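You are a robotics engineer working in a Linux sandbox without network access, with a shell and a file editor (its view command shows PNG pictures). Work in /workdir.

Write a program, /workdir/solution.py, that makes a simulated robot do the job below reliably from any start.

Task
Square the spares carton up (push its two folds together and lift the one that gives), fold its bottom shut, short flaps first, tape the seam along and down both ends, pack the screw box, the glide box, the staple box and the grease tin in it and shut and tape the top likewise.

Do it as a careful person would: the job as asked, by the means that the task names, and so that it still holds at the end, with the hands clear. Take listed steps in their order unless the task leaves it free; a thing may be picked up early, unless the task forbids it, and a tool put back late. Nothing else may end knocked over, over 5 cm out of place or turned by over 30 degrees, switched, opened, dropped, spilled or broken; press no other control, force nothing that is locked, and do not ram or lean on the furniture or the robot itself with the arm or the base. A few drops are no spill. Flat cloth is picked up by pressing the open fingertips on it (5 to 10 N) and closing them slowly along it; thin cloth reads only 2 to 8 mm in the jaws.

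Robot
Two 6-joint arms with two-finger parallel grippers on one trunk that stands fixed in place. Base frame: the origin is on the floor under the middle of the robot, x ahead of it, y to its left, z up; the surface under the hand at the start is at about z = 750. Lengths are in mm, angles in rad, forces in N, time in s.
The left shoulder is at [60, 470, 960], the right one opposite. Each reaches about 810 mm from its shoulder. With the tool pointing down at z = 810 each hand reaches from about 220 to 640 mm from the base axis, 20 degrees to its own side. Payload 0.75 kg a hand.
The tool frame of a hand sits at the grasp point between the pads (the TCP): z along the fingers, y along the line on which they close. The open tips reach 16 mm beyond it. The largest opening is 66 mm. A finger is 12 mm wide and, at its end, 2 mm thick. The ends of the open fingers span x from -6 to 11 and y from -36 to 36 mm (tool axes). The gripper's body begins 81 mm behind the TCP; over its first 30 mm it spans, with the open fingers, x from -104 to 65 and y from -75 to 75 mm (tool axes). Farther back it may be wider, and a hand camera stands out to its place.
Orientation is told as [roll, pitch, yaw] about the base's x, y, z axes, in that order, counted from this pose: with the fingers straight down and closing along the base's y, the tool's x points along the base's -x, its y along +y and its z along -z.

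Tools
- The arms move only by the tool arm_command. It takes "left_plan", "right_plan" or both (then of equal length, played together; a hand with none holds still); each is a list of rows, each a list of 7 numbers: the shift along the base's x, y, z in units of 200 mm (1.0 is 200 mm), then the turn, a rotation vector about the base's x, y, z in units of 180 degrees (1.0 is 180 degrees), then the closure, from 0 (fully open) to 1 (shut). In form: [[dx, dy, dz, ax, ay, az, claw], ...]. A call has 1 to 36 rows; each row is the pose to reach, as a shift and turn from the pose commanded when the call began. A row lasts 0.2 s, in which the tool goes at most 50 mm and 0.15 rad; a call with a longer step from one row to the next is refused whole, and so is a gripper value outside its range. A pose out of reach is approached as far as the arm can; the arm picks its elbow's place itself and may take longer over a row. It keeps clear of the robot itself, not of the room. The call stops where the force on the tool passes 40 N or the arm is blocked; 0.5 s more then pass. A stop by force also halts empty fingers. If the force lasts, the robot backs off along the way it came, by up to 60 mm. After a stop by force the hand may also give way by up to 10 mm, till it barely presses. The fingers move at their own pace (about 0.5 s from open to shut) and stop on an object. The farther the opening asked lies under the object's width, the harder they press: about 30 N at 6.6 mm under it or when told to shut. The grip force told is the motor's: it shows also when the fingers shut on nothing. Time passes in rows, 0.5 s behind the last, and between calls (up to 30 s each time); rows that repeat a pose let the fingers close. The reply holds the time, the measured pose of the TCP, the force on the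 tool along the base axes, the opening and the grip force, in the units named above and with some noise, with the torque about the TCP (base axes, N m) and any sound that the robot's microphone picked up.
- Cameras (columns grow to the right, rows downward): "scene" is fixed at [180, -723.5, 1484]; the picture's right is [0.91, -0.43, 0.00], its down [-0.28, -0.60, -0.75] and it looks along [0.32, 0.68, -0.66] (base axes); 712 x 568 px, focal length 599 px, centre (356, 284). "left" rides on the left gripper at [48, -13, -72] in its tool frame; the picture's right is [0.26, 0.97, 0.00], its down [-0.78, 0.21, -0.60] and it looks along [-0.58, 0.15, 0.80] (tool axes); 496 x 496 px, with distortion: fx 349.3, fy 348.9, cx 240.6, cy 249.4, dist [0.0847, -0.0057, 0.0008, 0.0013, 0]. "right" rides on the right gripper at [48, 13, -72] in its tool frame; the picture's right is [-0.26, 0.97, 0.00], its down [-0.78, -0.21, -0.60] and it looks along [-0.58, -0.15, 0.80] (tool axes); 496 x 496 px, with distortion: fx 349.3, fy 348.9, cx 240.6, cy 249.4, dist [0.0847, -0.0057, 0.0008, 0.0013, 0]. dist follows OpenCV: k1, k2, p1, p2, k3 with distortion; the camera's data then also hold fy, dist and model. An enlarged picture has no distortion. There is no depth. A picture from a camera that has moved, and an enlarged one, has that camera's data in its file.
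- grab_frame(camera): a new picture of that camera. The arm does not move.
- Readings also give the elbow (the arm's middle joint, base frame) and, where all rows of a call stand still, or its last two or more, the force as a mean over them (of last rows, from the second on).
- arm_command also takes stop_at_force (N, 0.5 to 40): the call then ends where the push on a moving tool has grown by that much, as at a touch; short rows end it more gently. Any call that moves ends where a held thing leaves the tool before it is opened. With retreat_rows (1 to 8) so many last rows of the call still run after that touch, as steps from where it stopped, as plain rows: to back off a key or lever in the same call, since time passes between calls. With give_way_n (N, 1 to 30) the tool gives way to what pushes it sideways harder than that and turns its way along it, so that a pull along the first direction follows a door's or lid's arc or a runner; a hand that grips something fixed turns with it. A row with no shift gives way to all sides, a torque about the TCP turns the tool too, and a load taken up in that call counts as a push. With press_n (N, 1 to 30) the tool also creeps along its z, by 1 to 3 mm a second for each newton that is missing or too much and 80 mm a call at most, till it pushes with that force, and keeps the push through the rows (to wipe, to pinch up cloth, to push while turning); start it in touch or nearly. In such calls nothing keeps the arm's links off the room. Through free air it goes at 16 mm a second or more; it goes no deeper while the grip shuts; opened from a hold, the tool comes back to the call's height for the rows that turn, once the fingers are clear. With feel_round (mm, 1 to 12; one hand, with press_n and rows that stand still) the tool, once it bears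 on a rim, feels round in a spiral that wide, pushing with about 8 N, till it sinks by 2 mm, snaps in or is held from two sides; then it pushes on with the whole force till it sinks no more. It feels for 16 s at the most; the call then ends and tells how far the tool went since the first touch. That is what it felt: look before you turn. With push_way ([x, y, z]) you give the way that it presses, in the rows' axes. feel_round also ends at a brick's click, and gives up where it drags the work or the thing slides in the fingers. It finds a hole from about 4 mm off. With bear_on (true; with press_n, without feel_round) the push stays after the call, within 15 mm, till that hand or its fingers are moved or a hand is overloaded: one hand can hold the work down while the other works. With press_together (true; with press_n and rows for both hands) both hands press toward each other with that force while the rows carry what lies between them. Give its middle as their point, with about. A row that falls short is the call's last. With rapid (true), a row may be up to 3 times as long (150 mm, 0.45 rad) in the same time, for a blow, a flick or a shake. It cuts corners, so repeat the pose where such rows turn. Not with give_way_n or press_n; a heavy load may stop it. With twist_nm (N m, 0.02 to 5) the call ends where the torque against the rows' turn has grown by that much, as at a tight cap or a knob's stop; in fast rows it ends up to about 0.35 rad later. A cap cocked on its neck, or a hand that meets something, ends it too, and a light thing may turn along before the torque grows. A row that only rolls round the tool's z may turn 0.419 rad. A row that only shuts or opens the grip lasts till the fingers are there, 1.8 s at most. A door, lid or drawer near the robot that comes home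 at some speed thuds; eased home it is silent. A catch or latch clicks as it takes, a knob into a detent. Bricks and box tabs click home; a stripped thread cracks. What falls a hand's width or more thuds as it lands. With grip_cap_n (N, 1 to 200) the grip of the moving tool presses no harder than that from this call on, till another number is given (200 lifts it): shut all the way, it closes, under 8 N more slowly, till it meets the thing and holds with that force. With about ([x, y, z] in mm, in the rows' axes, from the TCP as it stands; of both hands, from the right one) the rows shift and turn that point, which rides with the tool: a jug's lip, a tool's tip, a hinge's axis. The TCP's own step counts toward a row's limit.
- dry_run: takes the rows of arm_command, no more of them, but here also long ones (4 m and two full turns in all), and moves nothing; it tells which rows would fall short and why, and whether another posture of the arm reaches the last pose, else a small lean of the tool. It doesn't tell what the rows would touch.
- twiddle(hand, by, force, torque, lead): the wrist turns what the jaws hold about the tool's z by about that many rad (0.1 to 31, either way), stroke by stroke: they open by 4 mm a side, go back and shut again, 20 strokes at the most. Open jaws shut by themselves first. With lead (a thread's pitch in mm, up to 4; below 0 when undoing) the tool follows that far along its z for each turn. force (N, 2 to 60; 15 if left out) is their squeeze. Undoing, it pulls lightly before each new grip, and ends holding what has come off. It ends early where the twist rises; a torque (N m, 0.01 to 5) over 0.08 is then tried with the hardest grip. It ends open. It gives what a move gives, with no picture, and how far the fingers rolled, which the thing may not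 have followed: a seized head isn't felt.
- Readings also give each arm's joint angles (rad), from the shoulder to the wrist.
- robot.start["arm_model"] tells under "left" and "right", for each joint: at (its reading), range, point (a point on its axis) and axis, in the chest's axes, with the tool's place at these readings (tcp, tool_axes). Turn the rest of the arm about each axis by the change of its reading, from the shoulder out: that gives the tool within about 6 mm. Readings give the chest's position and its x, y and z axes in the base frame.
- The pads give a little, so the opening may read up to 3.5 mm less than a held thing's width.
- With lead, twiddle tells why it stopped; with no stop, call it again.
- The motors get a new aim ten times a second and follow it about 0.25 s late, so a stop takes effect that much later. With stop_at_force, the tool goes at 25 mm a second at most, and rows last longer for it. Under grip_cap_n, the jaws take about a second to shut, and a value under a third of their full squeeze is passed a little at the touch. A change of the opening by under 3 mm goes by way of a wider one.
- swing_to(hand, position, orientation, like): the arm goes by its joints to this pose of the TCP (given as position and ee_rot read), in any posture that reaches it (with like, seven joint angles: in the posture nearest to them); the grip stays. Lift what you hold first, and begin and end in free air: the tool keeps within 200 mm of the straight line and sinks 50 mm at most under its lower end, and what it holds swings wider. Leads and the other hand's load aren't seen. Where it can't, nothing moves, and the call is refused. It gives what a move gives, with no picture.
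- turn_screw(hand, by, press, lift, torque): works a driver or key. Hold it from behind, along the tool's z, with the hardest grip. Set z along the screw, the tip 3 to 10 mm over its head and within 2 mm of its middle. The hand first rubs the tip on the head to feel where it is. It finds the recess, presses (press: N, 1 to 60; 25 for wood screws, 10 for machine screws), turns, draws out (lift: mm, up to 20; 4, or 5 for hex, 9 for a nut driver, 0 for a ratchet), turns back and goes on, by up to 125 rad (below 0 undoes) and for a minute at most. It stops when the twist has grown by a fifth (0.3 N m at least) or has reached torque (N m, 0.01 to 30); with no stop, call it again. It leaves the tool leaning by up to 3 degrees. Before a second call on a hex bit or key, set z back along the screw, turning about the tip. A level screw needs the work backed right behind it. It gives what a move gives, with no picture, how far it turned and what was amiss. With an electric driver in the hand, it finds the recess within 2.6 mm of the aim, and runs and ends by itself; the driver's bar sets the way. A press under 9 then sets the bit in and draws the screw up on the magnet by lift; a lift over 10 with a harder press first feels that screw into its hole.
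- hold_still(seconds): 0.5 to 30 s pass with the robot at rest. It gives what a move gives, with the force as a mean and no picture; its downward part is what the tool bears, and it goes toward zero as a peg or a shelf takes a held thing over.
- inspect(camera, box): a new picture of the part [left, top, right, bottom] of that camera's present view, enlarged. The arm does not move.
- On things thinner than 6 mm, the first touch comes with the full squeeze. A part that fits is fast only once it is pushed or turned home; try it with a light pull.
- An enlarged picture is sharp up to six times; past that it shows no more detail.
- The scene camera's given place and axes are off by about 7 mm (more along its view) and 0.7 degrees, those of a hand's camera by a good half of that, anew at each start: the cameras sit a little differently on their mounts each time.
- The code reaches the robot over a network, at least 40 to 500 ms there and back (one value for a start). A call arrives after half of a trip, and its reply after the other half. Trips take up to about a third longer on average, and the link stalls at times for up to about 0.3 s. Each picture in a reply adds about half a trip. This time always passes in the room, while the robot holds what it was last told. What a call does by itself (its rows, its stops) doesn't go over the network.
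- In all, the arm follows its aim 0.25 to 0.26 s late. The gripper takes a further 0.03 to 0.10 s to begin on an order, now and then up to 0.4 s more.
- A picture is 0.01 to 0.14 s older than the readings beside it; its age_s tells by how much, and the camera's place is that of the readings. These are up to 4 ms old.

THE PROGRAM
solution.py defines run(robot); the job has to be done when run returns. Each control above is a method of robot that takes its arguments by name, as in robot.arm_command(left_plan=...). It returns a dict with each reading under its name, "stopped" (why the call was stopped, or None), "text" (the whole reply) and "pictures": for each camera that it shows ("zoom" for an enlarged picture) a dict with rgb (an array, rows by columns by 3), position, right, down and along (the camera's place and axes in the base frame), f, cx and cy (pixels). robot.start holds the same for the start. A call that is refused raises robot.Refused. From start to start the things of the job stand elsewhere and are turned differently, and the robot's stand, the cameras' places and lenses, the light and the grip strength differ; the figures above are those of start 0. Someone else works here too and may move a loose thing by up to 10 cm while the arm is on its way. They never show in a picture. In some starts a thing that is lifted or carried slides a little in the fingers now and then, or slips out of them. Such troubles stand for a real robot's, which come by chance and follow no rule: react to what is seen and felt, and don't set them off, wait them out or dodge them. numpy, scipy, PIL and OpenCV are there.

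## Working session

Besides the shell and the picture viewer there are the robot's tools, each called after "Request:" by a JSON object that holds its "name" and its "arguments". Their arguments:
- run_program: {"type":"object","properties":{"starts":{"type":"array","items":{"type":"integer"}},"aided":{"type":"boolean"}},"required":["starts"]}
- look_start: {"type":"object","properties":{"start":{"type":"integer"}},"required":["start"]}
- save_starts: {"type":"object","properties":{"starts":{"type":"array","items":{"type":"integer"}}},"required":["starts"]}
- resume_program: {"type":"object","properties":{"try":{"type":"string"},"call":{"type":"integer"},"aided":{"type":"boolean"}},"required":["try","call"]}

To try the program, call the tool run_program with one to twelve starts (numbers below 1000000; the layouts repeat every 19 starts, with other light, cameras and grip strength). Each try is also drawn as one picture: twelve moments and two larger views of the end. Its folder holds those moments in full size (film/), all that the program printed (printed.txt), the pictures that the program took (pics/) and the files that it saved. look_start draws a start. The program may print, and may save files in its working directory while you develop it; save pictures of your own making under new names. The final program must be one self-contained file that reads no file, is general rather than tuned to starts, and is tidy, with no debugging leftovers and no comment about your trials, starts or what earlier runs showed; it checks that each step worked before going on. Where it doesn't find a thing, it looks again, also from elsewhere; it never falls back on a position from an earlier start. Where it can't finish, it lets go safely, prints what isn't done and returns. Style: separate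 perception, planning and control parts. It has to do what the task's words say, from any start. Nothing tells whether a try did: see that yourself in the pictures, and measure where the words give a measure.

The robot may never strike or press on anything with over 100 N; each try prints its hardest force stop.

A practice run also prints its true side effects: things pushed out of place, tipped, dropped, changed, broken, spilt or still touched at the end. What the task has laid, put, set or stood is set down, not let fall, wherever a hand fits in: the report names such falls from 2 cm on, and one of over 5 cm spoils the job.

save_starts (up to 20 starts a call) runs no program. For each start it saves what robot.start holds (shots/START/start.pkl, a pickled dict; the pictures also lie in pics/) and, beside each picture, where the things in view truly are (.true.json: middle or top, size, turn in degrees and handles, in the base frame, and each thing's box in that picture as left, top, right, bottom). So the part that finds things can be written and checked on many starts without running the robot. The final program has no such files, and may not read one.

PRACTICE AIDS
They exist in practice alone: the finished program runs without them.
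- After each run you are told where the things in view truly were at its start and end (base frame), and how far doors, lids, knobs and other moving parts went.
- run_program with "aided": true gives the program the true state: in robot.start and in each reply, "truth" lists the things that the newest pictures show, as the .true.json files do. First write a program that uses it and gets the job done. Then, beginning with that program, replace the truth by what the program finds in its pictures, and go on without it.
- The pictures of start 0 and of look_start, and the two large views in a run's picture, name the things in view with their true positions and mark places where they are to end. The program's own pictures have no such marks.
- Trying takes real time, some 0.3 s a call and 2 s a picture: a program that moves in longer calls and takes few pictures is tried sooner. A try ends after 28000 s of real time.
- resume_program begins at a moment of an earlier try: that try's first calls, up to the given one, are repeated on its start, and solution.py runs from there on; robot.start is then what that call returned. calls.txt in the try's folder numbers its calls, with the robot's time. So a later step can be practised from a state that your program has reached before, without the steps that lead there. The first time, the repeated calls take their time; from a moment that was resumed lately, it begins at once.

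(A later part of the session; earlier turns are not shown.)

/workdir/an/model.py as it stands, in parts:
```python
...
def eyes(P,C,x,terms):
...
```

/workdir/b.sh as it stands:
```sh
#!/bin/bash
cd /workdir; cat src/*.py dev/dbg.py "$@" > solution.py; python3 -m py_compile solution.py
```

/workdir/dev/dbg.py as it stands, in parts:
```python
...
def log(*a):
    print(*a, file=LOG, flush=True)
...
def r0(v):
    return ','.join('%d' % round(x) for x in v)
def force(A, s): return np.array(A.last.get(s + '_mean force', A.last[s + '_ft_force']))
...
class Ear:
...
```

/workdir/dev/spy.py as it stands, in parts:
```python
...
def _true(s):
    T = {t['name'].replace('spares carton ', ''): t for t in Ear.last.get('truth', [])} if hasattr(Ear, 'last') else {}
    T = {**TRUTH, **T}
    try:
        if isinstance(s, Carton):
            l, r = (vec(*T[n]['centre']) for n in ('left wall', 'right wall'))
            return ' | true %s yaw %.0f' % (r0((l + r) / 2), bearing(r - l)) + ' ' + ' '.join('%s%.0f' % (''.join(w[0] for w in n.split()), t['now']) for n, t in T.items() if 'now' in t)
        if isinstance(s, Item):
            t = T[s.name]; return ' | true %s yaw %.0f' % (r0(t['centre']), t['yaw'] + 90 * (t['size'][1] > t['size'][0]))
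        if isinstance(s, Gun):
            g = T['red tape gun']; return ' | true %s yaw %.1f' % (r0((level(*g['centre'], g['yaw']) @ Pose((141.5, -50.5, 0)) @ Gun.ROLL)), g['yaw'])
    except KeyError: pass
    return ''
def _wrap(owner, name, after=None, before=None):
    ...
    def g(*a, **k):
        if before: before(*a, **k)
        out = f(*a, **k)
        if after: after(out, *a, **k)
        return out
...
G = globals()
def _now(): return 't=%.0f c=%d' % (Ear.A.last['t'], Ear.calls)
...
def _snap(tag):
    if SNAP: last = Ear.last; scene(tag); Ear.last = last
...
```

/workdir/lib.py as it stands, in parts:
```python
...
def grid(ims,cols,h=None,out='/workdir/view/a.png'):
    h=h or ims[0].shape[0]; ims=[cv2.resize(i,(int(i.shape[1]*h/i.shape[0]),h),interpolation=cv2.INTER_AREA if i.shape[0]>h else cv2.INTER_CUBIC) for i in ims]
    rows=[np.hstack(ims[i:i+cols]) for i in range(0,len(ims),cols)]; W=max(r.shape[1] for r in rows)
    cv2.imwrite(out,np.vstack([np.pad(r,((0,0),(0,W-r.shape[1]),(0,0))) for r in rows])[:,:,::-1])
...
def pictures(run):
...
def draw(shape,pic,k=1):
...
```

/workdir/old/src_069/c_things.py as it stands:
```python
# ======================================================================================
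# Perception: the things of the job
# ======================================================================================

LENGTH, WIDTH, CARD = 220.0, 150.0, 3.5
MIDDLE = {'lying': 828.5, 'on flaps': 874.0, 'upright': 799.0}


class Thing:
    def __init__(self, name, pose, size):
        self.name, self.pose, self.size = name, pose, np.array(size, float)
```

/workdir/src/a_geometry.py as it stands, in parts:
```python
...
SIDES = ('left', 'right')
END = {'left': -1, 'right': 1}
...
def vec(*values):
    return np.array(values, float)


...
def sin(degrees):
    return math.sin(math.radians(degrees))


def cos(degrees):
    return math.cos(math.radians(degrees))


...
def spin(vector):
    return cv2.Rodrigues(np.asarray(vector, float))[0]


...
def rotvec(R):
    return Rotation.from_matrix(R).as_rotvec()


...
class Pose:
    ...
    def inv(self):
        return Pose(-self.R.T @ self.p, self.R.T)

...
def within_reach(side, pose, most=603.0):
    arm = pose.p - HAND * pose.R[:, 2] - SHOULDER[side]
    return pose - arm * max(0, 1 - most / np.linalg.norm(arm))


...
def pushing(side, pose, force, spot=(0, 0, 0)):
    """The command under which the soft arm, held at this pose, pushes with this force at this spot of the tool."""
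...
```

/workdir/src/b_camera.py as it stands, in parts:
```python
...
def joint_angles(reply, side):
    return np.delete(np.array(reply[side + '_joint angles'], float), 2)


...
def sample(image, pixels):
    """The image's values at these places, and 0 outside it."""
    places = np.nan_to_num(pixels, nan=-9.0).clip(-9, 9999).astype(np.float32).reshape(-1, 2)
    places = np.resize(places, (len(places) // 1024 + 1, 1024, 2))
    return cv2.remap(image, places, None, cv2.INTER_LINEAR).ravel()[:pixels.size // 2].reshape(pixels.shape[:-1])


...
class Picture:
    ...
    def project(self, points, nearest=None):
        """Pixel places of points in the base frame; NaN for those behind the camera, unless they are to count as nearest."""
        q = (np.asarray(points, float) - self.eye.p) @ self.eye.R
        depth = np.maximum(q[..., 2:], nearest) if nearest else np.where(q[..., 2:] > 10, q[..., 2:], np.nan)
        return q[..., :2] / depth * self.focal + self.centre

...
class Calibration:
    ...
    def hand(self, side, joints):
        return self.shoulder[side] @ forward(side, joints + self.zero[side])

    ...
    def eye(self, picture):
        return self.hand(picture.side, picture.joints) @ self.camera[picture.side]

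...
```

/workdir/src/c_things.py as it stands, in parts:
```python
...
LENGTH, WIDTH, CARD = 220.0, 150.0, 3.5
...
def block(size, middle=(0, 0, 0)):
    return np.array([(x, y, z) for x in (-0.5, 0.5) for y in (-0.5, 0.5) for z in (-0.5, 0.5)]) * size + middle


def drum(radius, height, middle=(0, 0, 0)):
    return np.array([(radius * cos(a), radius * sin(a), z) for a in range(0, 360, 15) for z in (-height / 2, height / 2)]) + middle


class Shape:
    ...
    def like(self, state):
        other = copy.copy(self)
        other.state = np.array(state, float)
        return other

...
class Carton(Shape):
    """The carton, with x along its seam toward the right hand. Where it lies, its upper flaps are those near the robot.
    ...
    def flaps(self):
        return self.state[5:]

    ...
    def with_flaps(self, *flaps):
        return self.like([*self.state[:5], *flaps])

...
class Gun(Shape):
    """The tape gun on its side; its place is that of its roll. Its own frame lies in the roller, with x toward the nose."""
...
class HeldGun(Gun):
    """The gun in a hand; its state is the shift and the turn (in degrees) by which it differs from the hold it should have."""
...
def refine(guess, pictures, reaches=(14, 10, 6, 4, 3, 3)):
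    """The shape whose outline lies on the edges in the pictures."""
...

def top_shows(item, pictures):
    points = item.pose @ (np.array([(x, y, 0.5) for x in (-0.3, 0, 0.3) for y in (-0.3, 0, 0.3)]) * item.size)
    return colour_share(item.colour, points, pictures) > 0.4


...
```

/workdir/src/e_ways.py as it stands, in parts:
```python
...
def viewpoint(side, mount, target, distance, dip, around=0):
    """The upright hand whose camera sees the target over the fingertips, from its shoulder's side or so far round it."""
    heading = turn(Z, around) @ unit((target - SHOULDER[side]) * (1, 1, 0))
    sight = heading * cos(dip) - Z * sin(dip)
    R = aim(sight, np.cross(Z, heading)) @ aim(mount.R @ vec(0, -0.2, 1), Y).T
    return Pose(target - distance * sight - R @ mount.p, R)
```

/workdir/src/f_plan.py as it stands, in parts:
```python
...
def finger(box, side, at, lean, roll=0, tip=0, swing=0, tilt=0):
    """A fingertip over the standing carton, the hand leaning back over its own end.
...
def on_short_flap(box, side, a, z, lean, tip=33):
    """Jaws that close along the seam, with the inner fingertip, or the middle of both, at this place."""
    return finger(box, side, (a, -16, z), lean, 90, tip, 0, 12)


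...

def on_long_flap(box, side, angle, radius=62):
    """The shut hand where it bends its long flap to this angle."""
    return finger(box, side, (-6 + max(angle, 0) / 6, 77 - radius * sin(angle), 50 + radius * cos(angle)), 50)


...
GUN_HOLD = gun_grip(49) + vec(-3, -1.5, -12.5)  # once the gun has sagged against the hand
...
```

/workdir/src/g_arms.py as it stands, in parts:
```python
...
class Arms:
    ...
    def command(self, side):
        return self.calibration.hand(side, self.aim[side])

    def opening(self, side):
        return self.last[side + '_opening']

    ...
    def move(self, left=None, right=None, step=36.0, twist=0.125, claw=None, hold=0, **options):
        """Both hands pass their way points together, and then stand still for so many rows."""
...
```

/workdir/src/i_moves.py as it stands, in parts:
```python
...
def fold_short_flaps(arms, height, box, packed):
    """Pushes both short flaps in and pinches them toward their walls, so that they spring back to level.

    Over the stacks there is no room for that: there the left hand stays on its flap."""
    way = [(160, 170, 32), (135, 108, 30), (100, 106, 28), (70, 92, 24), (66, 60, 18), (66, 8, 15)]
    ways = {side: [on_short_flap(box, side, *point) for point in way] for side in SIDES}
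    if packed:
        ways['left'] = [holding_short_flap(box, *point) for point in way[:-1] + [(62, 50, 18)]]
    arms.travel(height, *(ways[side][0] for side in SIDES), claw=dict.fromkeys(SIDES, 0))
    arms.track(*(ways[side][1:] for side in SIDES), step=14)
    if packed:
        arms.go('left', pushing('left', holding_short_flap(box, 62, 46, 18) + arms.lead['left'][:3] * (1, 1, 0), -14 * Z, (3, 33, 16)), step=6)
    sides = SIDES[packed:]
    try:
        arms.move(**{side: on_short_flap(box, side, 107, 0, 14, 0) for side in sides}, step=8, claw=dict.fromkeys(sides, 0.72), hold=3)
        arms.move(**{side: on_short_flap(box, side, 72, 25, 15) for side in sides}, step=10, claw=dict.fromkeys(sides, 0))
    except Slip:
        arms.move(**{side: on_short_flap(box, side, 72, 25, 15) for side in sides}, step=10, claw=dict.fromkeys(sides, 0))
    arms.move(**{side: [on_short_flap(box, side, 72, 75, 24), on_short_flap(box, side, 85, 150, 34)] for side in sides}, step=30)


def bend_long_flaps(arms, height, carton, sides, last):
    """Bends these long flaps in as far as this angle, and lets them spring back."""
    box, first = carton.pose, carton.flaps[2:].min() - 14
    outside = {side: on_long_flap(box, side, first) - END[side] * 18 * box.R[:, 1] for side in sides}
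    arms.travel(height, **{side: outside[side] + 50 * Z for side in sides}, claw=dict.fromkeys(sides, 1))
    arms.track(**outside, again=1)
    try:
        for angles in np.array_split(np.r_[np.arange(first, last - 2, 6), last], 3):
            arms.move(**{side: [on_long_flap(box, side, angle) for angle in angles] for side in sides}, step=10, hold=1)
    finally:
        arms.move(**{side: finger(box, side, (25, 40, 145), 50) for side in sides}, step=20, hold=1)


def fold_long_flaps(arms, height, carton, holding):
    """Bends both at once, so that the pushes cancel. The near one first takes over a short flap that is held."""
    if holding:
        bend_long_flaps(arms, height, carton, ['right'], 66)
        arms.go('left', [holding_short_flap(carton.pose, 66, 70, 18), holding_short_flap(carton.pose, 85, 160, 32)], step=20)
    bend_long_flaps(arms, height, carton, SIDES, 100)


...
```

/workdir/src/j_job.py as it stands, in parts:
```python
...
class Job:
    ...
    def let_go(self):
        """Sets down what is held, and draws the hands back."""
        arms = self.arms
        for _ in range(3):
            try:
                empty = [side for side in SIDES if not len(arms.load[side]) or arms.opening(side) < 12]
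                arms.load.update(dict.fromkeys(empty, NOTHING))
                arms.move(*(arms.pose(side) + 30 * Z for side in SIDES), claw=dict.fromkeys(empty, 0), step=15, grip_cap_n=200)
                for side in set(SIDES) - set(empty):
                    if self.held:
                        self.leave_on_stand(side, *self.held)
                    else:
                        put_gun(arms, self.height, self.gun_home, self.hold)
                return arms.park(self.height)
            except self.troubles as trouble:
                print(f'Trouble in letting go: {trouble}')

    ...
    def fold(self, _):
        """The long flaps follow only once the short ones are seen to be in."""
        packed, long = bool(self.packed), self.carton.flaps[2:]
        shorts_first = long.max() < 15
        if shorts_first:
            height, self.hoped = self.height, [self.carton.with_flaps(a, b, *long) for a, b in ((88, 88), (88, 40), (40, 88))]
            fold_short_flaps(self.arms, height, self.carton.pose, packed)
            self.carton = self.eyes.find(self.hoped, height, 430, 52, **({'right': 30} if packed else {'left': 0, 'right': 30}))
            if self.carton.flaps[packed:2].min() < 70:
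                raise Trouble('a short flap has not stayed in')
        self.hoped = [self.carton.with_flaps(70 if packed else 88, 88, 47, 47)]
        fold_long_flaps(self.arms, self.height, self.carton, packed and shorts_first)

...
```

```bash
cd /workdir; cat > /tmp/ed.py <<'EOF'
import re
def sub(f, a, b, n=1):
    s = open('/workdir/src/' + f).read()
    assert s.count(a) >= 1, (f, a)
    assert n == 0 or s.count(a) == n, (f, a, s.count(a))
    open('/workdir/src/' + f, 'w').write(s.replace(a, b))
EOF
cp /tmp/ed.py ed.py; cat > /tmp/e1.py <<'EOF'
from ed import sub
sub('c_things.py', '''def top_shows(''', '''def short_flap_angle(carton, side, pictures):
    """The angle at which the pictures show the free edge of this short flap most plainly."""
    angles, plain = np.arange(30, 125, 2), 0
    edges = [[(END[side] * (LENGTH / 2 - 75 * sin(angle)), w, 46 + 75 * cos(angle)) for w in range(-20, 61, 5)] for angle in angles]
    for picture in pictures:
        grey = cv2.GaussianBlur(np.log(picture.rgb.mean(2, dtype=np.float32) + 10), (0, 0), 2)
        slope = np.hypot(*np.gradient(grey)) * picture.clear
        plain = plain + np.sqrt(np.median(sample(slope, picture.project(carton.pose @ edges)), axis=1))
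    return angles[np.argmax(plain)]


def top_shows(''')
sub('e_ways.py', "return Pose(target - distance * sight - R @ mount.p, R)", "return within_reach(side, Pose(target - distance * sight - R @ mount.p, R), 585)")
sub('f_plan.py', '''def on_long_flap(box, side, angle, radius=62):
    """The shut hand where it bends its long flap to this angle."""
    return finger(box, side, (-6 + max(angle, 0) / 6, 77 - radius * sin(angle), 50 + radius * cos(angle)), 50)
''', '''def on_long_flap(box, side, angle, force=0.0):
    """The shut hand where it bends its long flap to this angle."""
    pose = finger(box, side, (-6 + max(angle, 0) / 6, 77 - 62 * sin(angle), 50 + 62 * cos(angle)), 50)
    return pushing(side, pose, force * (box.R @ vec(0, END[side] * cos(angle), -sin(angle))), (3, 0, 16))
''')
sub('i_moves.py', '''    try:
        arms.move(**{side: on_short_flap(box, side, 107, 0, 14, 0) for side in sides}, step=8, claw=dict.fromkeys(sides, 0.72), hold=3)
        arms.move(**{side: on_short_flap(box, side, 72, 25, 15) for side in sides}, step=10, claw=dict.fromkeys(sides, 0))
    except Slip:
        arms.move(**{side: on_short_flap(box, side, 72, 25, 15) for side in sides}, step=10, claw=dict.fromkeys(sides, 0))
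    arms.move(**{side: [on_short_flap(box, side, 72, 75, 24), on_short_flap(box, side, 85, 150, 34)] for side in sides}, step=30)
''', '''    arms.move(**{side: on_short_flap(box, side, 102, 0, 14, 0) for side in sides}, step=8)
    for closure in (0.6, 0):
        arms.move(claw=dict.fromkeys(sides, closure), hold=2)
    arms.move(**{side: [on_short_flap(box, side, *point) for point in ((72, 25, 15), (72, 75, 24), (85, 150, 34))] for side in sides}, step=25)
''')
sub('i_moves.py', '''    try:
        for angles in np.array_split(np.r_[np.arange(first, last - 2, 6), last], 3):
            arms.move(**{side: [on_long_flap(box, side, angle) for angle in angles] for side in sides}, step=10, hold=1)
    finally:
        arms.move(**{side: finger(box, side, (25, 40, 145), 50) for side in sides}, step=20, hold=1)
''', '''    for angles in np.array_split(np.r_[np.arange(first, last - 2, 6), last], 3):
        forces = np.interp(angles - first, (10, 22, 50), (0, 5, 7.5))
        arms.move(**{side: [on_long_flap(box, side, *point) for point in zip(angles, forces)] for side in sides}, step=12, hold=1)
    arms.move(**{side: finger(box, side, (25, 40, 145), 50) for side in sides}, step=20, hold=1)
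''')
sub('i_moves.py', "SIDES, 100)", "SIDES, 94)")
sub('j_job.py', '''            height, self.hoped = self.height, [self.carton.with_flaps(a, b, *long) for a, b in ((88, 88), (88, 40), (40, 88))]
''', '''            height, self.hoped = self.height, [self.carton.with_flaps(90, 90, *long)]
''')
sub('j_job.py', '''            if self.carton.flaps[packed:2].min() < 70:
''', '''            if min(short_flap_angle(self.carton, side, self.eyes.pictures) for side in SIDES[packed:]) < 74:
''')
sub('j_job.py', "arms.move(*(arms.pose(side) + 30 * Z for side in SIDES), claw", "arms.move(*(within_reach(side, arms.pose(side) + 30 * Z, 590) for side in SIDES), claw")
EOF
./py /tmp/e1.py; cat >> dev/spy.py <<'EOF'
_wrap(G, 'short_flap_angle', lambda out, c, side, p: log('    short', side, out))
WATCH = {}
import sys as _sys
def _watch(out, arms, *a, **k):
    f = _sys._getframe(); names = []
    while f: names.append(f.f_code.co_name); f = f.f_back
    hit = next((n for n in names if n in WATCH), None)
    if hit and 'travel' not in names:
        K = Ear.job.carton.pose; s = '      %s' % _now()
        for h in SIDES:
            s += ' | %s e=%s F=%s o=%.0f' % (r0(K.inv() @ (arms.pose(h) @ vec(3, 0, 16))), r0((arms.pose(h).p - arms.command(h).p) @ K.R), r0(force(arms, h) @ K.R), arms.opening(h))
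        if WATCH[hit]: _snap('w_' + hit); s += _true(Ear.job.carton)[:120]
        log(s)
_wrap(Arms, 'move', _watch)
EOF
python3 - <<'EOF'
s=open('/workdir/dev/spy.py').read()
s=s.replace("""' '.join('%s%.0f' % (''.join(w[0] for w in n.split()), t['now']) for n, t in T.items() if 'now' in t)""", """' '.join('%s%.0f' % (''.join(w[0] for w in n.split()), t['now']) for n, t in T.items() if 'now' in t and abs(t['now']) > 2.5 and ('flap' in n or n == 'left wall'))""")
open('/workdir/dev/spy.py','w').write(s)
EOF
cat > /tmp/a.py <<'EOF'
from lib import *
for run,st in (('072_start6',(392,-153,748,-46,86)),('072_start3',(322,-155,746,-49,87))):
    P=[p for p in pictures(run) if 105<p.call<111]
    c=Carton(0,0,0,False,False); g=refine(c.like([*st,90,90,0,0]),P)
    print([[short_flap_angle(g,s,Q) for s in SIDES] for Q in (P,P[:1],P[1:])])
    P=[p for p in pictures(run) if 92<p.call<98]; g=refine(c.like([*st,0,0,0,0]),P)
    print([[short_flap_angle(g,s,Q) for s in SIDES] for Q in (P,P[:1],P[1:])])
EOF
./py /tmp/a.py; echo "WATCH = {'bend_long_flaps': 1}" > /tmp/w.py; ./b.sh dev/spy.py /tmp/w.py && echo built
```

```text
[[np.int64(102), np.int64(102)], [np.int64(102), np.int64(50)], [np.int64(104), np.int64(106)]]
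[[np.int64(112), np.int64(114)], [np.int64(112), np.int64(52)], [np.int64(38), np.int64(114)]]
[[np.int64(96), np.int64(98)], [np.int64(96), np.int64(96)], [np.int64(100), np.int64(100)]]
[[np.int64(112), np.int64(100)], [np.int64(112), np.int64(52)], [np.int64(30), np.int64(116)]]
built
```

```bash
cd /workdir; cat > /tmp/a.py <<'EOF'
from lib import *
def prof(carton, side, pictures):
    angles, plain = np.arange(-10, 125, 2), 0
    edges = [[(END[side] * (LENGTH / 2 - 75 * sin(angle)), w, 46 + 75 * cos(angle)) for w in range(-60, 71, 5)] for angle in angles]
    for picture in pictures:
        grey = cv2.GaussianBlur(np.log(picture.rgb.mean(2, dtype=np.float32) + 10), (0, 0), 2)
        slope = np.hypot(*np.gradient(grey)) * picture.clear
        plain = plain + np.mean(np.sqrt(sample(slope, picture.project(carton.pose @ edges))), axis=1)
    return ' '.join('%d:%.2f'%(angles[m][plain[m].argmax()],plain[m].max()) for m in (angles<30,(angles>=30)&(angles<74),angles>=74))
for run,st in (('072_start6',(392,-153,748,-46,86)),('072_start3',(322,-155,746,-49,87))):
  for lo,hi,fl in ((105,111,90),(92,98,0)):
    P=[p for p in pictures(run) if lo<p.call<hi]
    c=Carton(0,0,0,False,False); g=refine(c.like([*st,fl,fl,0,0]),P)
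    print(fl,[prof(g,s,P) for s in SIDES], prof(g,'right',P[1:]))
EOF
./py /tmp/a.py
```

```text
90 ['8:0.54 30:0.41 102:0.79', '22:0.29 50:0.49 102:0.61'] 24:0.09 40:0.19 106:0.22
0 ['-2:0.50 38:0.34 112:0.46', '-2:0.32 52:0.24 80:0.24'] 22:0.08 72:0.10 74:0.10
90 ['14:0.57 42:0.58 96:0.82', '0:0.37 48:0.48 98:0.64'] -10:0.12 34:0.21 100:0.26
0 ['0:0.50 72:0.37 112:0.46', '-4:0.43 52:0.25 98:0.25'] -4:0.13 72:0.11 78:0.11
```

```bash
cd /workdir; cat > /tmp/e1.py <<'EOF'
from ed import sub
sub('c_things.py', "np.arange(30, 125, 2), 0", "np.arange(-10, 125, 2), 0")
sub('c_things.py', "for w in range(-20, 61, 5)]", "for w in range(-60, 71, 5)]")
sub('c_things.py', "plain = plain + np.sqrt(np.median(sample(slope, picture.project(carton.pose @ edges)), axis=1))\n    return angles[np.argmax(plain)]", "plain = plain + np.sqrt(sample(slope, picture.project(carton.pose @ edges))).mean(1) / len(pictures)\n    return angles[plain.argmax()] if plain.max() > 0.14 else 0")
EOF
./py /tmp/e1.py; ./b.sh dev/spy.py /tmp/w.py && echo built
```

```text
built
```

Request:
{"name": "run_program", "arguments": {"starts": [3,6], "aided": true}}

```text
start 3: the program ran to its end; ended at 525 s after 219 calls; force stops 0; side effects: none; picture: runs/073_start3/film.png
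truly, at the start (base frame, mm): spares carton middle [350.0, -94.0, 752.0], turned -89.0 degrees; screw box middle [411.0, 369.0, 771.0], turned -161.0 degrees; spares carton inside top [308.0, -95.0, 828.0], turned -89.0 degrees; glide box middle [358.0, 240.0, 781.0], turned -161.0 degrees; staple box middle [324.0, 336.0, 768.0], turned -161.0 degrees; grease tin middle [445.0, 270.0, 774.0], turned -161.0 degrees; spares carton left bottom flap middle [267.0, -61.0, 758.0], turned to 0.0 degrees (shut 90.0, open 0.0); spares carton left wall middle [349.0, -59.0, 758.0], turned to 2.0 degrees (shut 90.0, open 0.0); spares carton front bottom flap middle [264.0, -96.0, 752.0], turned to 0.0 degrees (shut 90.0, open 0.0); picking tray middle [384.0, 304.0, 757.0], turned -161.0 degrees; spares carton left top flap middle [431.0, -57.0, 758.0], turned to 0.0 degrees (shut 90.0, open 0.0); spares carton front top flap middle [436.0, -92.0, 752.0], turned to 0.0 degrees (shut 90.0, open 0.0); spares carton back bottom flap middle [268.0, -246.0, 761.0], turned to 0.0 degrees (shut 90.0, open 0.0); spares carton back wall middle [354.0, -244.0, 761.0], turned to 178.0 degrees (shut 90.0, open 0.0); spares carton right bottom flap middle [272.0, -281.0, 754.0], turned to -0.0 degrees (shut 90.0, open 0.0); spares carton right wall middle [355.0, -279.0, 754.0], turned to 2.0 degrees (shut 90.0, open 0.0)
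truly, at the end (base frame, mm): spares carton middle [267.0, -213.0, 874.0], turned -39.0 degrees; glide box middle [358.0, 240.0, 781.0], turned -161.0 degrees; grease tin middle [445.0, 270.0, 774.0], turned -161.0 degrees; spares carton back bottom flap middle [349.0, -118.0, 948.0], turned to 48.1 degrees (shut 90.0, open 0.0); spares carton front bottom flap middle [285.0, -191.0, 948.0], turned to 47.9 degrees (shut 90.0, open 0.0); spares carton right bottom flap middle [375.0, -201.0, 920.0], turned to 87.9 degrees (shut 90.0, open 0.0); spares carton right wall middle [404.0, -225.0, 874.0], turned to 88.7 degrees (shut 90.0, open 0.0); spares carton left bottom flap middle [260.0, -109.0, 920.0], turned to 87.9 degrees (shut 90.0, open 0.0); spares carton back wall middle [367.0, -96.0, 874.0], turned to 91.3 degrees (shut 90.0, open 0.0)
truly, parts that move: spares carton left bottom flap turns from 90 (shut) to 0 (open) degrees: 0 at the start, 0 to 152.7 on the way, 87.9 at the end; spares carton left wall turns from 90 (shut) to 0 (open) degrees: 2 at the start, 2 to 135 on the way, 88.7 at the end; spares carton front bottom flap turns from 90 (shut) to 0 (open) degrees: 0 at the start, 0 to 90.5 on the way, 47.9 at the end; spares carton left top flap turns from 90 (shut) to 0 (open) degrees: 0 at the start, 0 to 0 on the way, 0 at the end; spares carton front top flap turns from 90 (shut) to 0 (open) degrees: 0 at the start, 0 to 1.9 on the way, 0.5 at the end; spares carton back bottom flap turns from 90 (shut) to 0 (open) degrees: 0 at the start, 0 to 90.4 on the way, 48.1 at the end; spares carton back wall turns from 90 (shut) to 0 (open) degrees: 178 at the start, 45 to 178 on the way, 91.3 at the end; spares carton right bottom flap turns from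 90 (shut) to 0 (open) degrees: -0 at the start, -0 to 153.4 on the way, 87.9 at the end
Trouble on try 1 to tape the bottom: the tape gun is not where it was seen
Trouble on try 2 to tape the bottom: the tape gun is not where it was seen
Trouble on try 3 to tape the bottom: the tape gun is not where it was seen
Trouble on try 4 to tape the bottom: the tape gun is not where it was seen
Trouble on try 5 to tape the bottom: the tape gun is not where it was seen
Trouble on try 6 to tape the bottom: the tape gun is not where it was seen
Not done: tape the bottom, lay it on its side, stand it upright, place it for packing, open its flaps wide, pack the glide box, pack the screw box, pack the staple box, pack the grease tin, fold the top shut, tape the top

start 6: the program ran to its end; ended at 882 s after 384 calls; force stops 0; side effects: none; picture: runs/073_start6/film.png
truly, at the start (base frame, mm): spares carton middle [429.0, -200.0, 752.0], turned -90.0 degrees; screw box middle [475.0, 156.0, 771.0], turned 166.0 degrees; spares carton inside top [387.0, -200.0, 828.0], turned -90.0 degrees; glide box middle [361.0, 78.0, 781.0], turned 166.0 degrees; staple box middle [386.0, 177.0, 768.0], turned 166.0 degrees; grease tin middle [450.0, 55.0, 774.0], turned 166.0 degrees; picking tray middle [418.0, 117.0, 757.0], turned 166.0 degrees; spares carton left bottom flap middle [347.0, -165.0, 758.0], turned to 0.0 degrees (shut 90.0, open 0.0); spares carton front bottom flap middle [343.0, -200.0, 752.0], turned to 0.0 degrees (shut 90.0, open 0.0); spares carton left wall middle [429.0, -165.0, 758.0], turned to 2.0 degrees (shut 90.0, open 0.0); spares carton back bottom flap middle [343.0, -350.0, 761.0], turned to 0.0 degrees (shut 90.0, open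 0.0); spares carton back wall middle [429.0, -350.0, 761.0], turned to 178.0 degrees (shut 90.0, open 0.0); spares carton right bottom flap middle [347.0, -385.0, 754.0], turned to -0.0 degrees (shut 90.0, open 0.0); spares carton left top flap middle [512.0, -165.0, 758.0], turned to 0.0 degrees (shut 90.0, open 0.0); screw middle [636.0, -76.0, 821.0], turned -90.0 degrees; spares carton right wall middle [429.0, -385.0, 754.0], turned to 2.0 degrees (shut 90.0, open 0.0)
truly, at the end (base frame, mm): spares carton middle [339.0, -212.0, 874.0], turned -37.0 degrees; screw box middle [475.0, 156.0, 771.0], turned 166.0 degrees; spares carton inside top [386.0, -151.0, 916.0], turned -37.0 degrees; staple box middle [386.0, 177.0, 768.0], turned 166.0 degrees; spares carton front bottom flap middle [357.0, -188.0, 945.0], turned to 52.5 degrees (shut 90.0, open 0.0); spares carton back bottom flap middle [419.0, -118.0, 945.0], turned to 53.1 degrees (shut 90.0, open 0.0); spares carton right bottom flap middle [448.0, -197.0, 919.0], turned to 88.8 degrees (shut 90.0, open 0.0); spares carton left bottom flap middle [329.0, -110.0, 919.0], turned to 88.8 degrees (shut 90.0, open 0.0); spares carton right wall middle [477.0, -221.0, 874.0], turned to 87.4 degrees (shut 90.0, open 0.0); spares carton back wall middle [437.0, -94.0, 874.0], turned to 92.6 degrees (shut 90.0, open 0.0)
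truly, parts that move: spares carton left bottom flap turns from 90 (shut) to 0 (open) degrees: 0 at the start, 0 to 151.7 on the way, 88.8 at the end; spares carton front bottom flap turns from 90 (shut) to 0 (open) degrees: 0 at the start, 0 to 90.4 on the way, 52.5 at the end; spares carton left wall turns from 90 (shut) to 0 (open) degrees: 2 at the start, 2 to 135 on the way, 87.4 at the end; spares carton back bottom flap turns from 90 (shut) to 0 (open) degrees: 0 at the start, 0 to 90.4 on the way, 53.1 at the end; spares carton back wall turns from 90 (shut) to 0 (open) degrees: 178 at the start, 45 to 178 on the way, 92.6 at the end; spares carton right bottom flap turns from 90 (shut) to 0 (open) degrees: -0 at the start, -0 to 153.8 on the way, 88.8 at the end; spares carton left top flap turns from 90 (shut) to 0 (open) degrees: 0 at the start, 0 to 0 on the way, 0 at the end; spares carton right wall turns from 90 (shut) to 0 (open) degrees: 2 at the start, 2 to 135 on the way, 87.4 at the end
Trouble on try 1 to tape the bottom: the carton is not where it was seen
Trouble on try 2 to tape the bottom: the carton is not where it was seen
Trouble on try 3 to tape the bottom: the carton is not where it was seen
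Trouble on try 4 to tape the bottom: the carton is not where it was seen
Trouble on try 5 to tape the bottom: the carton is not where it was seen
Trouble on try 6 to tape the bottom: the carton is not where it was seen
Not done: tape the bottom, lay it on its side, stand it upright, place it for packing, open its flaps wide, pack the glide box, pack the screw box, pack the staple box, pack the grease tin, fold the top shut, tape the top
```

```bash
cd /workdir; for d in runs/073*; do echo $d; sed -n '/== fold the bottom/,$p' $d/log.txt | cut -c1-200 | head -90; done
```

```text
runs/073_start3
== fold the bottom shut 0 t=236 c=96
    fold_short_flaps done   t=256 c=106
    see carton [316,-152,747,-48,87,90,90,0,0] m=0.90 d=0.4 So | true 316,-154,874 yaw -49 lbf92 lw87 rbf95 t=260 c=110
    short left 92
    short right 94
      t=267 c=112 | 4,109,104 e=-1,-2,-5 F=2,-1,4 o=0 | -6,-111,110 e=0,-1,0 F=2,1,4 o=0 | true 316,-154,874 yaw -49 lbf92 lw87 rbf95
      t=268 c=114 | 7,110,117 e=0,-1,2 F=6,-1,-4 o=0 | -7,-110,108 e=-1,0,-2 F=1,1,4 o=0 | true 316,-154,874 yaw -49 lbf92 lw87 rbf95
      t=272 c=116 | 4,54,108 e=11,34,3 F=-12,12,0 o=0 | -1,-54,106 e=-1,-5,-1 F=-1,-14,2 o=0 | true 316,-154,874 yaw -39 lbf88 lw88 fbf28 bbf28 rbf88
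      t=274 c=118 | -10,9,77 e=4,7,3 F=3,0,7 o=0 | 6,-24,80 e=-2,-1,2 F=-2,-10,4 o=0 | true 318,-154,874 yaw -39 lbf89 lw89 fbf67 bbf74 rbf89
      t=277 c=120 | -7,10,57 e=4,-9,23 F=6,-5,15 o=0 | 9,-13,56 e=-4,5,17 F=0,3,26 o=0 | true 318,-154,874 yaw -39 lbf92 lw89 fbf90 bbf90 rbf92
      t=280 c=122 | -25,38,145 e=0,-2,0 F=1,-1,-7 o=0 | 26,-38,143 e=1,2,-2 F=1,1,-5 o=0 | true 318,-154,874 yaw -39 lbf88 lw89 fbf48 bbf48 rbf88
    fold_long_flaps done   t=280 c=123
    see carton [317,-152,749,-38,88,88,88,48,47] m=0.91 d=0.4 So | true 318,-154,874 yaw -39 lbf88 lw89 fbf48 bbf48 rbf88 t=285 c=127
== tape the bottom 0 t=285 c=127
    see tape gun [449,-518,750,2] m=0.82 d=0.8 | true 444,-522,779 yaw 1.0 t=290 c=129
   TROUBLE Trouble('the tape gun is not where it was seen') t=300 c=132 @ confirm:1209 < tape:1598
     t=300 | l p=246,32,1155 e=0,-1,5 a=0.8 F=1,-4,0 o=65.8 | r p=354,-547,829 e=-3,0,0 a=0.3 F=1,-1,4 o=66.0
    see carton [317,-152,749,-38,88,88,88,48,47] m=0.90 d=0.4 So | true 318,-154,874 yaw -39 lbf88 lw89 fbf48 bbf48 rbf88 t=324 c=142
== tape the bottom 1 t=324 c=142
    see tape gun [450,-518,749,3] m=0.82 d=0.8 | true 444,-522,779 yaw 1.0 t=330 c=144
   TROUBLE Trouble('the tape gun is not where it was seen') t=340 c=147 @ confirm:1209 < tape:1598
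     t=340 | l p=248,31,1151 e=1,-1,-1 a=0.1 F=-4,6,-3 o=65.8 | r p=355,-548,829 e=-2,-1,0 a=0.2 F=2,0,5 o=66.0
    see carton [317,-152,749,-38,88,88,88,49,47] m=0.89 d=0.4 So | true 318,-154,874 yaw -39 lbf88 lw89 fbf48 bbf48 rbf88 t=364 c=157
== tape the bottom 2 t=364 c=157
    see tape gun [450,-518,748,3] m=0.82 d=0.8 | true 444,-522,779 yaw 1.0 t=370 c=159
   TROUBLE Trouble('the tape gun is not where it was seen') t=380 c=162 @ confirm:1209 < tape:1598
     t=380 | l p=247,32,1151 e=1,0,-1 a=0.3 F=-3,6,-4 o=65.8 | r p=354,-548,828 e=-2,-1,0 a=0.3 F=2,0,5 o=66.0
    see carton [317,-152,749,-38,88,88,87,48,47] m=0.90 d=0.4 So | true 318,-154,874 yaw -39 lbf88 lw89 fbf48 bbf48 rbf88 t=404 c=172
== tape the bottom 3 t=404 c=172
    see tape gun [450,-518,748,3] m=0.82 d=0.8 | true 444,-522,779 yaw 1.0 t=409 c=174
   TROUBLE Trouble('the tape gun is not where it was seen') t=419 c=177 @ confirm:1209 < tape:1598
     t=419 | l p=248,30,1152 e=2,-2,-1 a=0.2 F=-3,6,-4 o=65.8 | r p=356,-547,829 e=-1,0,0 a=0.2 F=2,-1,5 o=66.0
    see carton [317,-152,749,-38,88,88,87,48,47] m=0.90 d=0.4 So | true 318,-154,874 yaw -39 lbf88 lw89 fbf48 bbf48 rbf88 t=444 c=187
== tape the bottom 4 t=444 c=187
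    see tape gun [450,-518,748,3] m=0.81 d=0.8 | true 444,-522,779 yaw 1.0 t=449 c=189
   TROUBLE Trouble('the tape gun is not where it was seen') t=459 c=192 @ confirm:1209 < tape:1598
     t=459 | l p=247,31,1152 e=1,-2,0 a=0.1 F=-4,8,-6 o=65.8 | r p=356,-547,827 e=0,1,-1 a=0.1 F=2,-1,6 o=66.0
    see carton [317,-152,749,-38,88,88,87,49,47] m=0.91 d=0.4 So | true 318,-154,874 yaw -39 lbf88 lw89 fbf48 bbf48 rbf88 t=483 c=202
== tape the bottom 5 t=483 c=202
    see tape gun [450,-518,748,3] m=0.82 d=0.8 | true 444,-522,779 yaw 1.0 t=489 c=204
   TROUBLE Trouble('the tape gun is not where it was seen') t=499 c=207 @ confirm:1209 < tape:1598
     t=499 | l p=249,31,1151 e=3,-2,-2 a=0.2 F=-2,4,-2 o=65.8 | r p=356,-546,828 e=-1,1,0 a=0.3 F=1,0,5 o=66.0
END t=524 c=219
runs/073_start6
== fold the bottom shut 0 t=220 c=96
    fold_short_flaps done   t=238 c=106
    see carton [388,-154,748,-48,87,90,90,-1,1] m=0.86 d=0.5 So | true 386,-154,874 yaw -49 lbf91 lw87 rbf94 t=243 c=110
    short left 90
    short right 94
      t=249 c=112 | 5,110,104 e=-1,-1,-6 F=3,0,4 o=0 | -4,-111,109 e=2,0,-1 F=1,2,4 o=0 | true 386,-154,874 yaw -49 lbf91 lw87 rbf94
      t=250 c=114 | 8,110,117 e=1,-2,2 F=11,-2,-3 o=0 | -5,-111,109 e=3,0,-2 F=5,9,-2 o=0 | true 386,-154,874 yaw -49 lbf91 lw87 rbf94
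      t=253 c=116 | 4,56,107 e=9,41,2 F=6,5,9 o=0 | 2,-53,105 e=3,-3,-2 F=-4,-16,1 o=0 | true 387,-154,874 yaw -38 lbf88 fbf29 lw88 bbf28 rbf88
      t=256 c=118 | -10,5,74 e=2,7,1 F=-3,3,6 o=0 | 7,-24,80 e=0,0,1 F=-2,-11,5 o=0 | true 388,-155,874 yaw -38 lbf89 fbf68 lw88 bbf78 rbf89
      t=258 c=120 | -8,12,58 e=5,-8,25 F=11,-5,17 o=0 | 9,-12,57 e=-4,6,20 F=2,1,25 o=0 | true 388,-154,874 yaw -38 lbf91 fbf90 lw88 bbf90 rbf91
      t=260 c=122 | -24,37,149 e=0,-3,4 F=11,-3,-2 o=0 | 26,-40,143 e=1,0,-2 F=-1,1,-7 o=0 | true 388,-155,874 yaw -38 lbf88 fbf47 lw88 bbf48 rbf88
    fold_long_flaps done   t=260 c=123
    see carton [389,-155,747,-37,89,88,88,46,46] m=0.95 d=0.5 So | true 388,-155,874 yaw -38 lbf88 fbf47 lw88 bbf48 rbf88 t=264 c=127
== tape the bottom 0 t=264 c=127
    see tape gun [503,-621,750,1] m=0.76 d=0.8 | true 495,-622,779 yaw 0.0 t=269 c=129
    conf tape gun [501,-622,747,0] m=0.65 d=0.4 | true 495,-622,779 yaw 0.0 t=277 c=131
    take_gun done   t=290 c=136
    hold [-200.4, 32.6, -11.8] [-0.9, 2.3, 0.5] t=309 c=143
   TROUBLE Trouble('the carton is not where it was seen') t=320 c=149 @ confirm:1209 < tape:1605
     t=320 | l p=363,-134,943 e=7,-6,32 a=3.9 F=4,-16,22 o=64.8 | r p=626,-330,1081 e=0,-2,-15 a=2.0 F=9,0,-6 o=21.4
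    put_gun done   t=343 c=160
    see carton [389,-154,748,-37,88,88,88,48,48] m=0.95 d=0.5 So | true 388,-154,874 yaw -38 lbf88 fbf50 lw88 bbf50 rbf88 t=367 c=169
== tape the bottom 1 t=367 c=169
    see tape gun [501,-620,749,1] m=0.79 d=0.8 | true 493,-622,779 yaw 0.0 t=372 c=171
    conf tape gun [499,-622,747,0] m=0.63 d=0.5 | true 493,-622,779 yaw 0.0 t=380 c=173
    take_gun done   t=393 c=178
    hold [-199.4, 32.2, -13.5] [-1.0, 3.2, 0.1] t=411 c=185
   TROUBLE Trouble('the carton is not where it was seen') t=422 c=191 @ confirm:1209 < tape:1605
     t=422 | l p=362,-135,943 e=6,-7,31 a=4.0 F=6,-12,18 o=65.0 | r p=629,-326,1082 e=1,-2,-14 a=1.7 F=8,0,-5 o=21.9
    put_gun done   t=446 c=202
    see carton [389,-154,748,-36,88,88,88,50,49] m=0.92 d=0.4 So | true 388,-154,874 yaw -37 lbf89 fbf51 lw87 bbf52 rbf89 t=469 c=211
== tape the bottom 2 t=469 c=211
    see tape gun [502,-621,749,1] m=0.79 d=0.8 | true 494,-622,779 yaw 0.0 t=474 c=213
    conf tape gun [500,-623,747,0] m=0.63 d=0.5 | true 494,-622,779 yaw 0.0 t=482 c=215
    take_gun done   t=496 c=221
    hold [-199.4, 31.6, -13.1] [3.8, 3.7, -0.4] t=514 c=228
   TROUBLE Trouble('the carton is not where it was seen') t=525 c=234 @ confirm:1209 < tape:1605
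     t=525 | l p=363,-134,943 e=7,-6,31 a=4.1 F=7,-15,20 o=65.0 | r p=631,-322,1081 e=0,-2,-16 a=1.9 F=9,0,-6 o=21.9
    put_gun done   t=549 c=245
    see carton [390,-153,748,-36,88,88,87,51,50] m=0.95 d=0.5 So | true 388,-153,874 yaw -37 lbf89 fbf52 lw87 bbf52 rbf89 t=572 c=254
== tape the bottom 3 t=572 c=254
    see tape gun [503,-623,748,0] m=0.83 d=0.8 | true 495,-624,779 yaw -1.0 t=578 c=256
    conf tape gun [501,-624,747,0] m=0.64 d=0.4 | true 495,-624,779 yaw -1.0 t=586 c=258
    take_gun done   t=598 c=263
    hold [-199.3, 32.5, -15.5] [5.7, 5.3, -2.7] t=617 c=270
   TROUBLE Trouble('the carton is not where it was seen') t=628 c=276 @ confirm:1209 < tape:1605
     t=628 | l p=364,-131,943 e=7,-4,31 a=4.0 F=-1,3,17 o=65.2 | r p=634,-320,1085 e=1,-3,-11 a=1.4 F=21,-1,0 o=20.7
    put_gun done   t=651 c=287
    see carton [390,-153,748,-36,88,88,87,51,51] m=0.95 d=0.5 So | true 388,-153,874 yaw -38 lbf89 fbf52 lw87 bbf53 rbf89 t=675 c=296
== tape the bottom 4 t=675 c=296
    see tape gun [509,-616,748,1] m=0.64 d=0.9 | true 499,-618,781 yaw 0.0 t=680 c=298
    see tape gun [508,-617,749,1] m=0.66 d=0.6 | true 499,-618,781 yaw 0.0 t=682 c=300
    conf tape gun [505,-618,754,1] m=0.65 d=0.4 | true 499,-618,781 yaw 0.0 t=690 c=302
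    take_gun done   t=703 c=307
    hold [-199.6, 32.4, -11.6] [-1.3, 2.1, -0.2] t=721 c=314
   TROUBLE Trouble('the carton is not where it was seen') t=732 c=320 @ confirm:1209 < tape:1605
     t=732 | l p=363,-133,944 e=6,-7,31 a=4.1 F=5,-16,21 o=64.9 | r p=628,-322,1098 e=-2,-2,2 a=0.8 F=-5,0,-5 o=21.6
    put_gun done   t=755 c=331
    see carton [390,-153,749,-36,88,88,87,51,51] m=0.96 d=0.5 So | true 388,-153,874 yaw -37 lbf89 fbf52 lw87 bbf53 rbf89 t=779 c=340
== tape the bottom 5 t=779 c=340
    see tape gun [501,-620,749,1] m=0.82 d=0.8 | true 493,-622,779 yaw 0.0 t=784 c=342
    conf tape gun [499,-622,747,1] m=0.64 d=0.5 | true 493,-622,779 yaw 0.0 t=792 c=344
    take_gun done   t=805 c=349
    hold [-201.7, 32.5, -12.9] [-1.8, 3.2, 1.3] t=823 c=356
   TROUBLE Trouble('the carton is not where it was seen') t=835 c=362 @ confirm:1209 < tape:1605
     t=835 | l p=364,-132,943 e=7,-5,30 a=4.0 F=0,4,18 o=64.6 | r p=631,-321,1090 e=0,-1,-8 a=1.5 F=1,0,-7 o=21.7
    put_gun done   t=858 c=373
END t=882 c=384
```

```bash
cd /workdir; cat > /tmp/a.py <<'EOF'
from lib import *
ims=[]
P=pictures('073_start3'); p=[q for q in P if q.call==131][0]; g=Gun(449,-518,750,2); f=refine(g,[p]); print(f.state,f.match); ims+=[draw(g,p),draw(f,p)]
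P=pictures('073_start6'); p=[q for q in P if q.call==130][0]; g=Gun(503,-621,750,1); f=refine(g,[p]); print(f.state,f.match); ims+=[draw(f,p)]
p=[q for q in P if q.call==148][0]; g=Carton(389,-155,-37,False,False,89,(90,90,90,90)); g.state[2]=747; f=refine(g,[p]); print(f.state,f.match); ims+=[draw(f,p)]
Q=[q for q in P if 136<q.call<144]; g=HeldGun(Q[0].cal.hand('right',joint_angles(Q[0].last,'right')),GUN_HOLD); f=refine(g,Q,(24, 16, 10, 6, 4, 3, 3)); print(f.state,f.match); ims+=[draw(f,q) for q in Q]
grid([i[::-1,::-1] for i in ims],3,520)
EOF
rm -f view/a.png; ./py /tmp/a.py
```

```text
[ 447.29 -521.84  748.2     1.23] 0.5421099481059284
[ 501.47 -622.25  747.51    0.46] 0.648852374898382
[ 404.83 -158.44  747.1   -37.1    89.17   90.     90.     90.01   89.98] 0.37740280247967817
[ 2.21  1.05  5.03 -0.87  2.41  0.54] 0.6058596863385735
```

View /workdir/view/a.png

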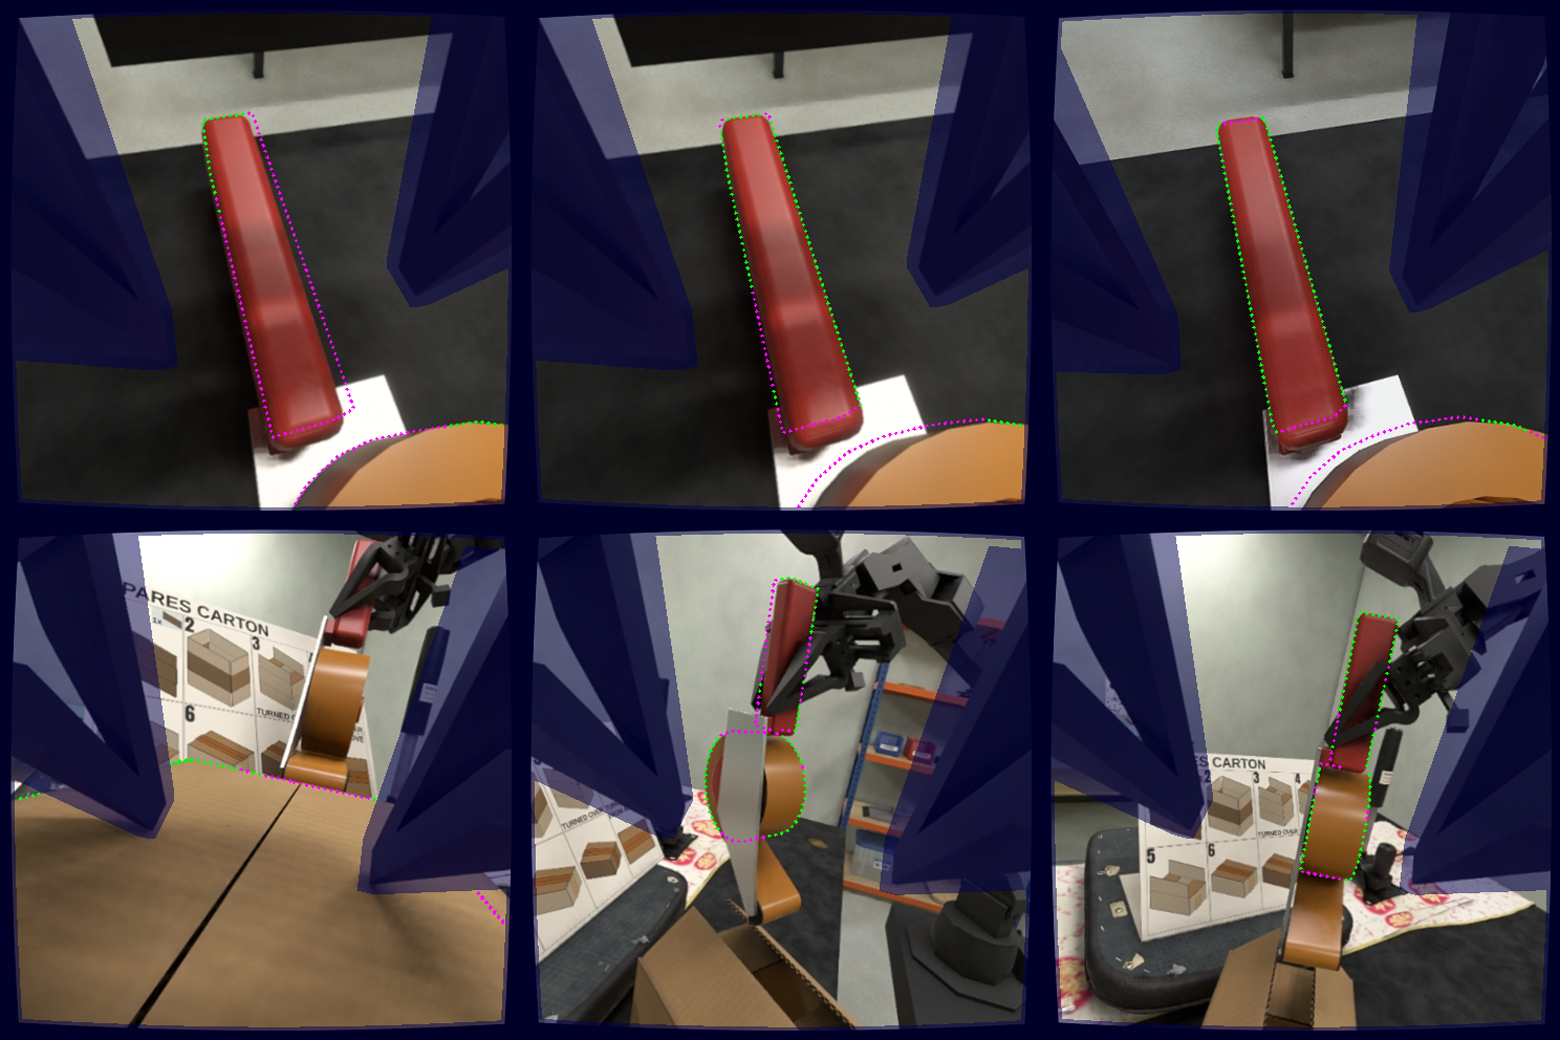

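```bash
cd /workdir; cat > /tmp/a.py <<'EOF'
from lib import *
class G2(Gun):
    spread=vec(30,30,1.5,15, 4,2,3, 6,6,2,3,3)
    def parts(self):
        s=self.state[4:]
        return [('orange', self.frame @ drum(55+s[1],48+s[2],self.ROLL+(0,s[0],0))), ('red', self.frame @ block((125+s[3]-s[4],22+s[5],32+s[6]),(-232.5+(s[3]+s[4])/2,33,s[7])))]
for run,calls,g in (('073_start3',(129,131,144,146,159,161),(449,-518,750,2)),('073_start6',(129,130),(503,-621,750,1)),('073_start6',(171,172),(503,-621,750,1)),('073_start6',(342,343),(503,-621,750,1))):
    P=pictures(run); print([q.call for q in P if q.side=='right' and abs(q.call-calls[0])<4])
    Q=[q for q in P if q.side=='right' and any(abs(q.call-c)<=1 for c in calls) and q.eye.p[1]<-420]
    f=refine(G2(*g,*[0]*8),Q,(14,10,6,4,3,3,3,3)); print(len(Q),f.state,round(f.match,2))
P=pictures('073_start6')
for a,b in ((136,144),(178,186),(221,229),(263,271),(307,315),(349,357)):
    Q=[q for q in P if a<q.call<b]; g=HeldGun(Q[0].cal.hand('right',joint_angles(Q[0].last,'right')),GUN_HOLD); f=refine(g,Q,(24, 16, 10, 6, 4, 3, 3))
    from scipy.optimize import least_squares
    t=Q[-1].truth['red tape gun']; G=f.frame
    def make(x): return Pose(G.p + x[:3], spin(x[3:] / 100) @ G.R)
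    def res(x):
        T = make(x); yaw = math.radians(t['yaw'])
        return np.r_[T @ vec(-141.5, 50.5, 0) - t['centre'], T @ vec(-234.5, 33, 0) - t['handles'][0], math.degrees(math.acos(T.R[2, 2])) - t['tilt'], 57 * (T.R[1, 0] * math.cos(yaw) - T.R[0, 0] * math.sin(yaw)), x[3:] * .03]
    T=make(least_squares(res,np.zeros(6)).x); print(f.state,round(f.match,2),'true-est',(T.p-G.p)@G.R,np.degrees(rotvec(G.R.T@T.R)))
EOF
./py /tmp/a.py
```

```text
[126, 128, 131]
6 [ 448.77 -520.73  750.47    1.54    2.67   -0.45    0.98    5.28   -1.29   -1.19    0.39   -1.88] 0.72
[126, 128, 130]
2 [ 502.68 -622.29  750.26    0.46    1.87   -0.37    1.01    6.11   -2.21   -0.57   -3.57   -0.03] 0.81
[168, 170, 172]
2 [ 500.44 -621.93  750.29    0.45    1.91   -0.38    0.9     5.72   -2.64   -0.5    -3.69   -0.28] 0.8
[339, 341, 343]
2 [ 500.18 -621.66  750.46    0.64    1.9    -0.46    1.27    5.63   -1.83   -0.6    -3.34   -0.25] 0.8
[ 2.21  1.05  5.03 -0.87  2.41  0.54] 0.61 true-est [-1.18 -5.23  3.12] [-1.25  0.3  -1.33]
[ 2.69  0.61  3.56 -1.04  3.32  0.07] 0.6 true-est [-1.08 -7.57  3.31] [-2.51  0.26 -1.72]
[ 3.82  0.03  3.56  3.82  3.65 -0.4 ] 0.54 true-est [-0.37 -4.1   1.47] [-0.65  0.53 -0.73]
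[ 3.58  0.85  1.51  5.68  5.27 -2.68] 0.53 true-est [ 0.39 -3.71  3.42] [-1.83  0.09 -0.46]
[ 3.08  0.47  5.4  -1.4   2.09 -0.26] 0.6 true-est [-0.66 -4.88 -0.09] [-0.49  0.88 -1.12]
[ 1.49  1.1   3.91 -1.81  3.12  1.24] 0.58 true-est [-1.22 -6.1  -0.92] [ 0.73  0.91 -1.66]
```

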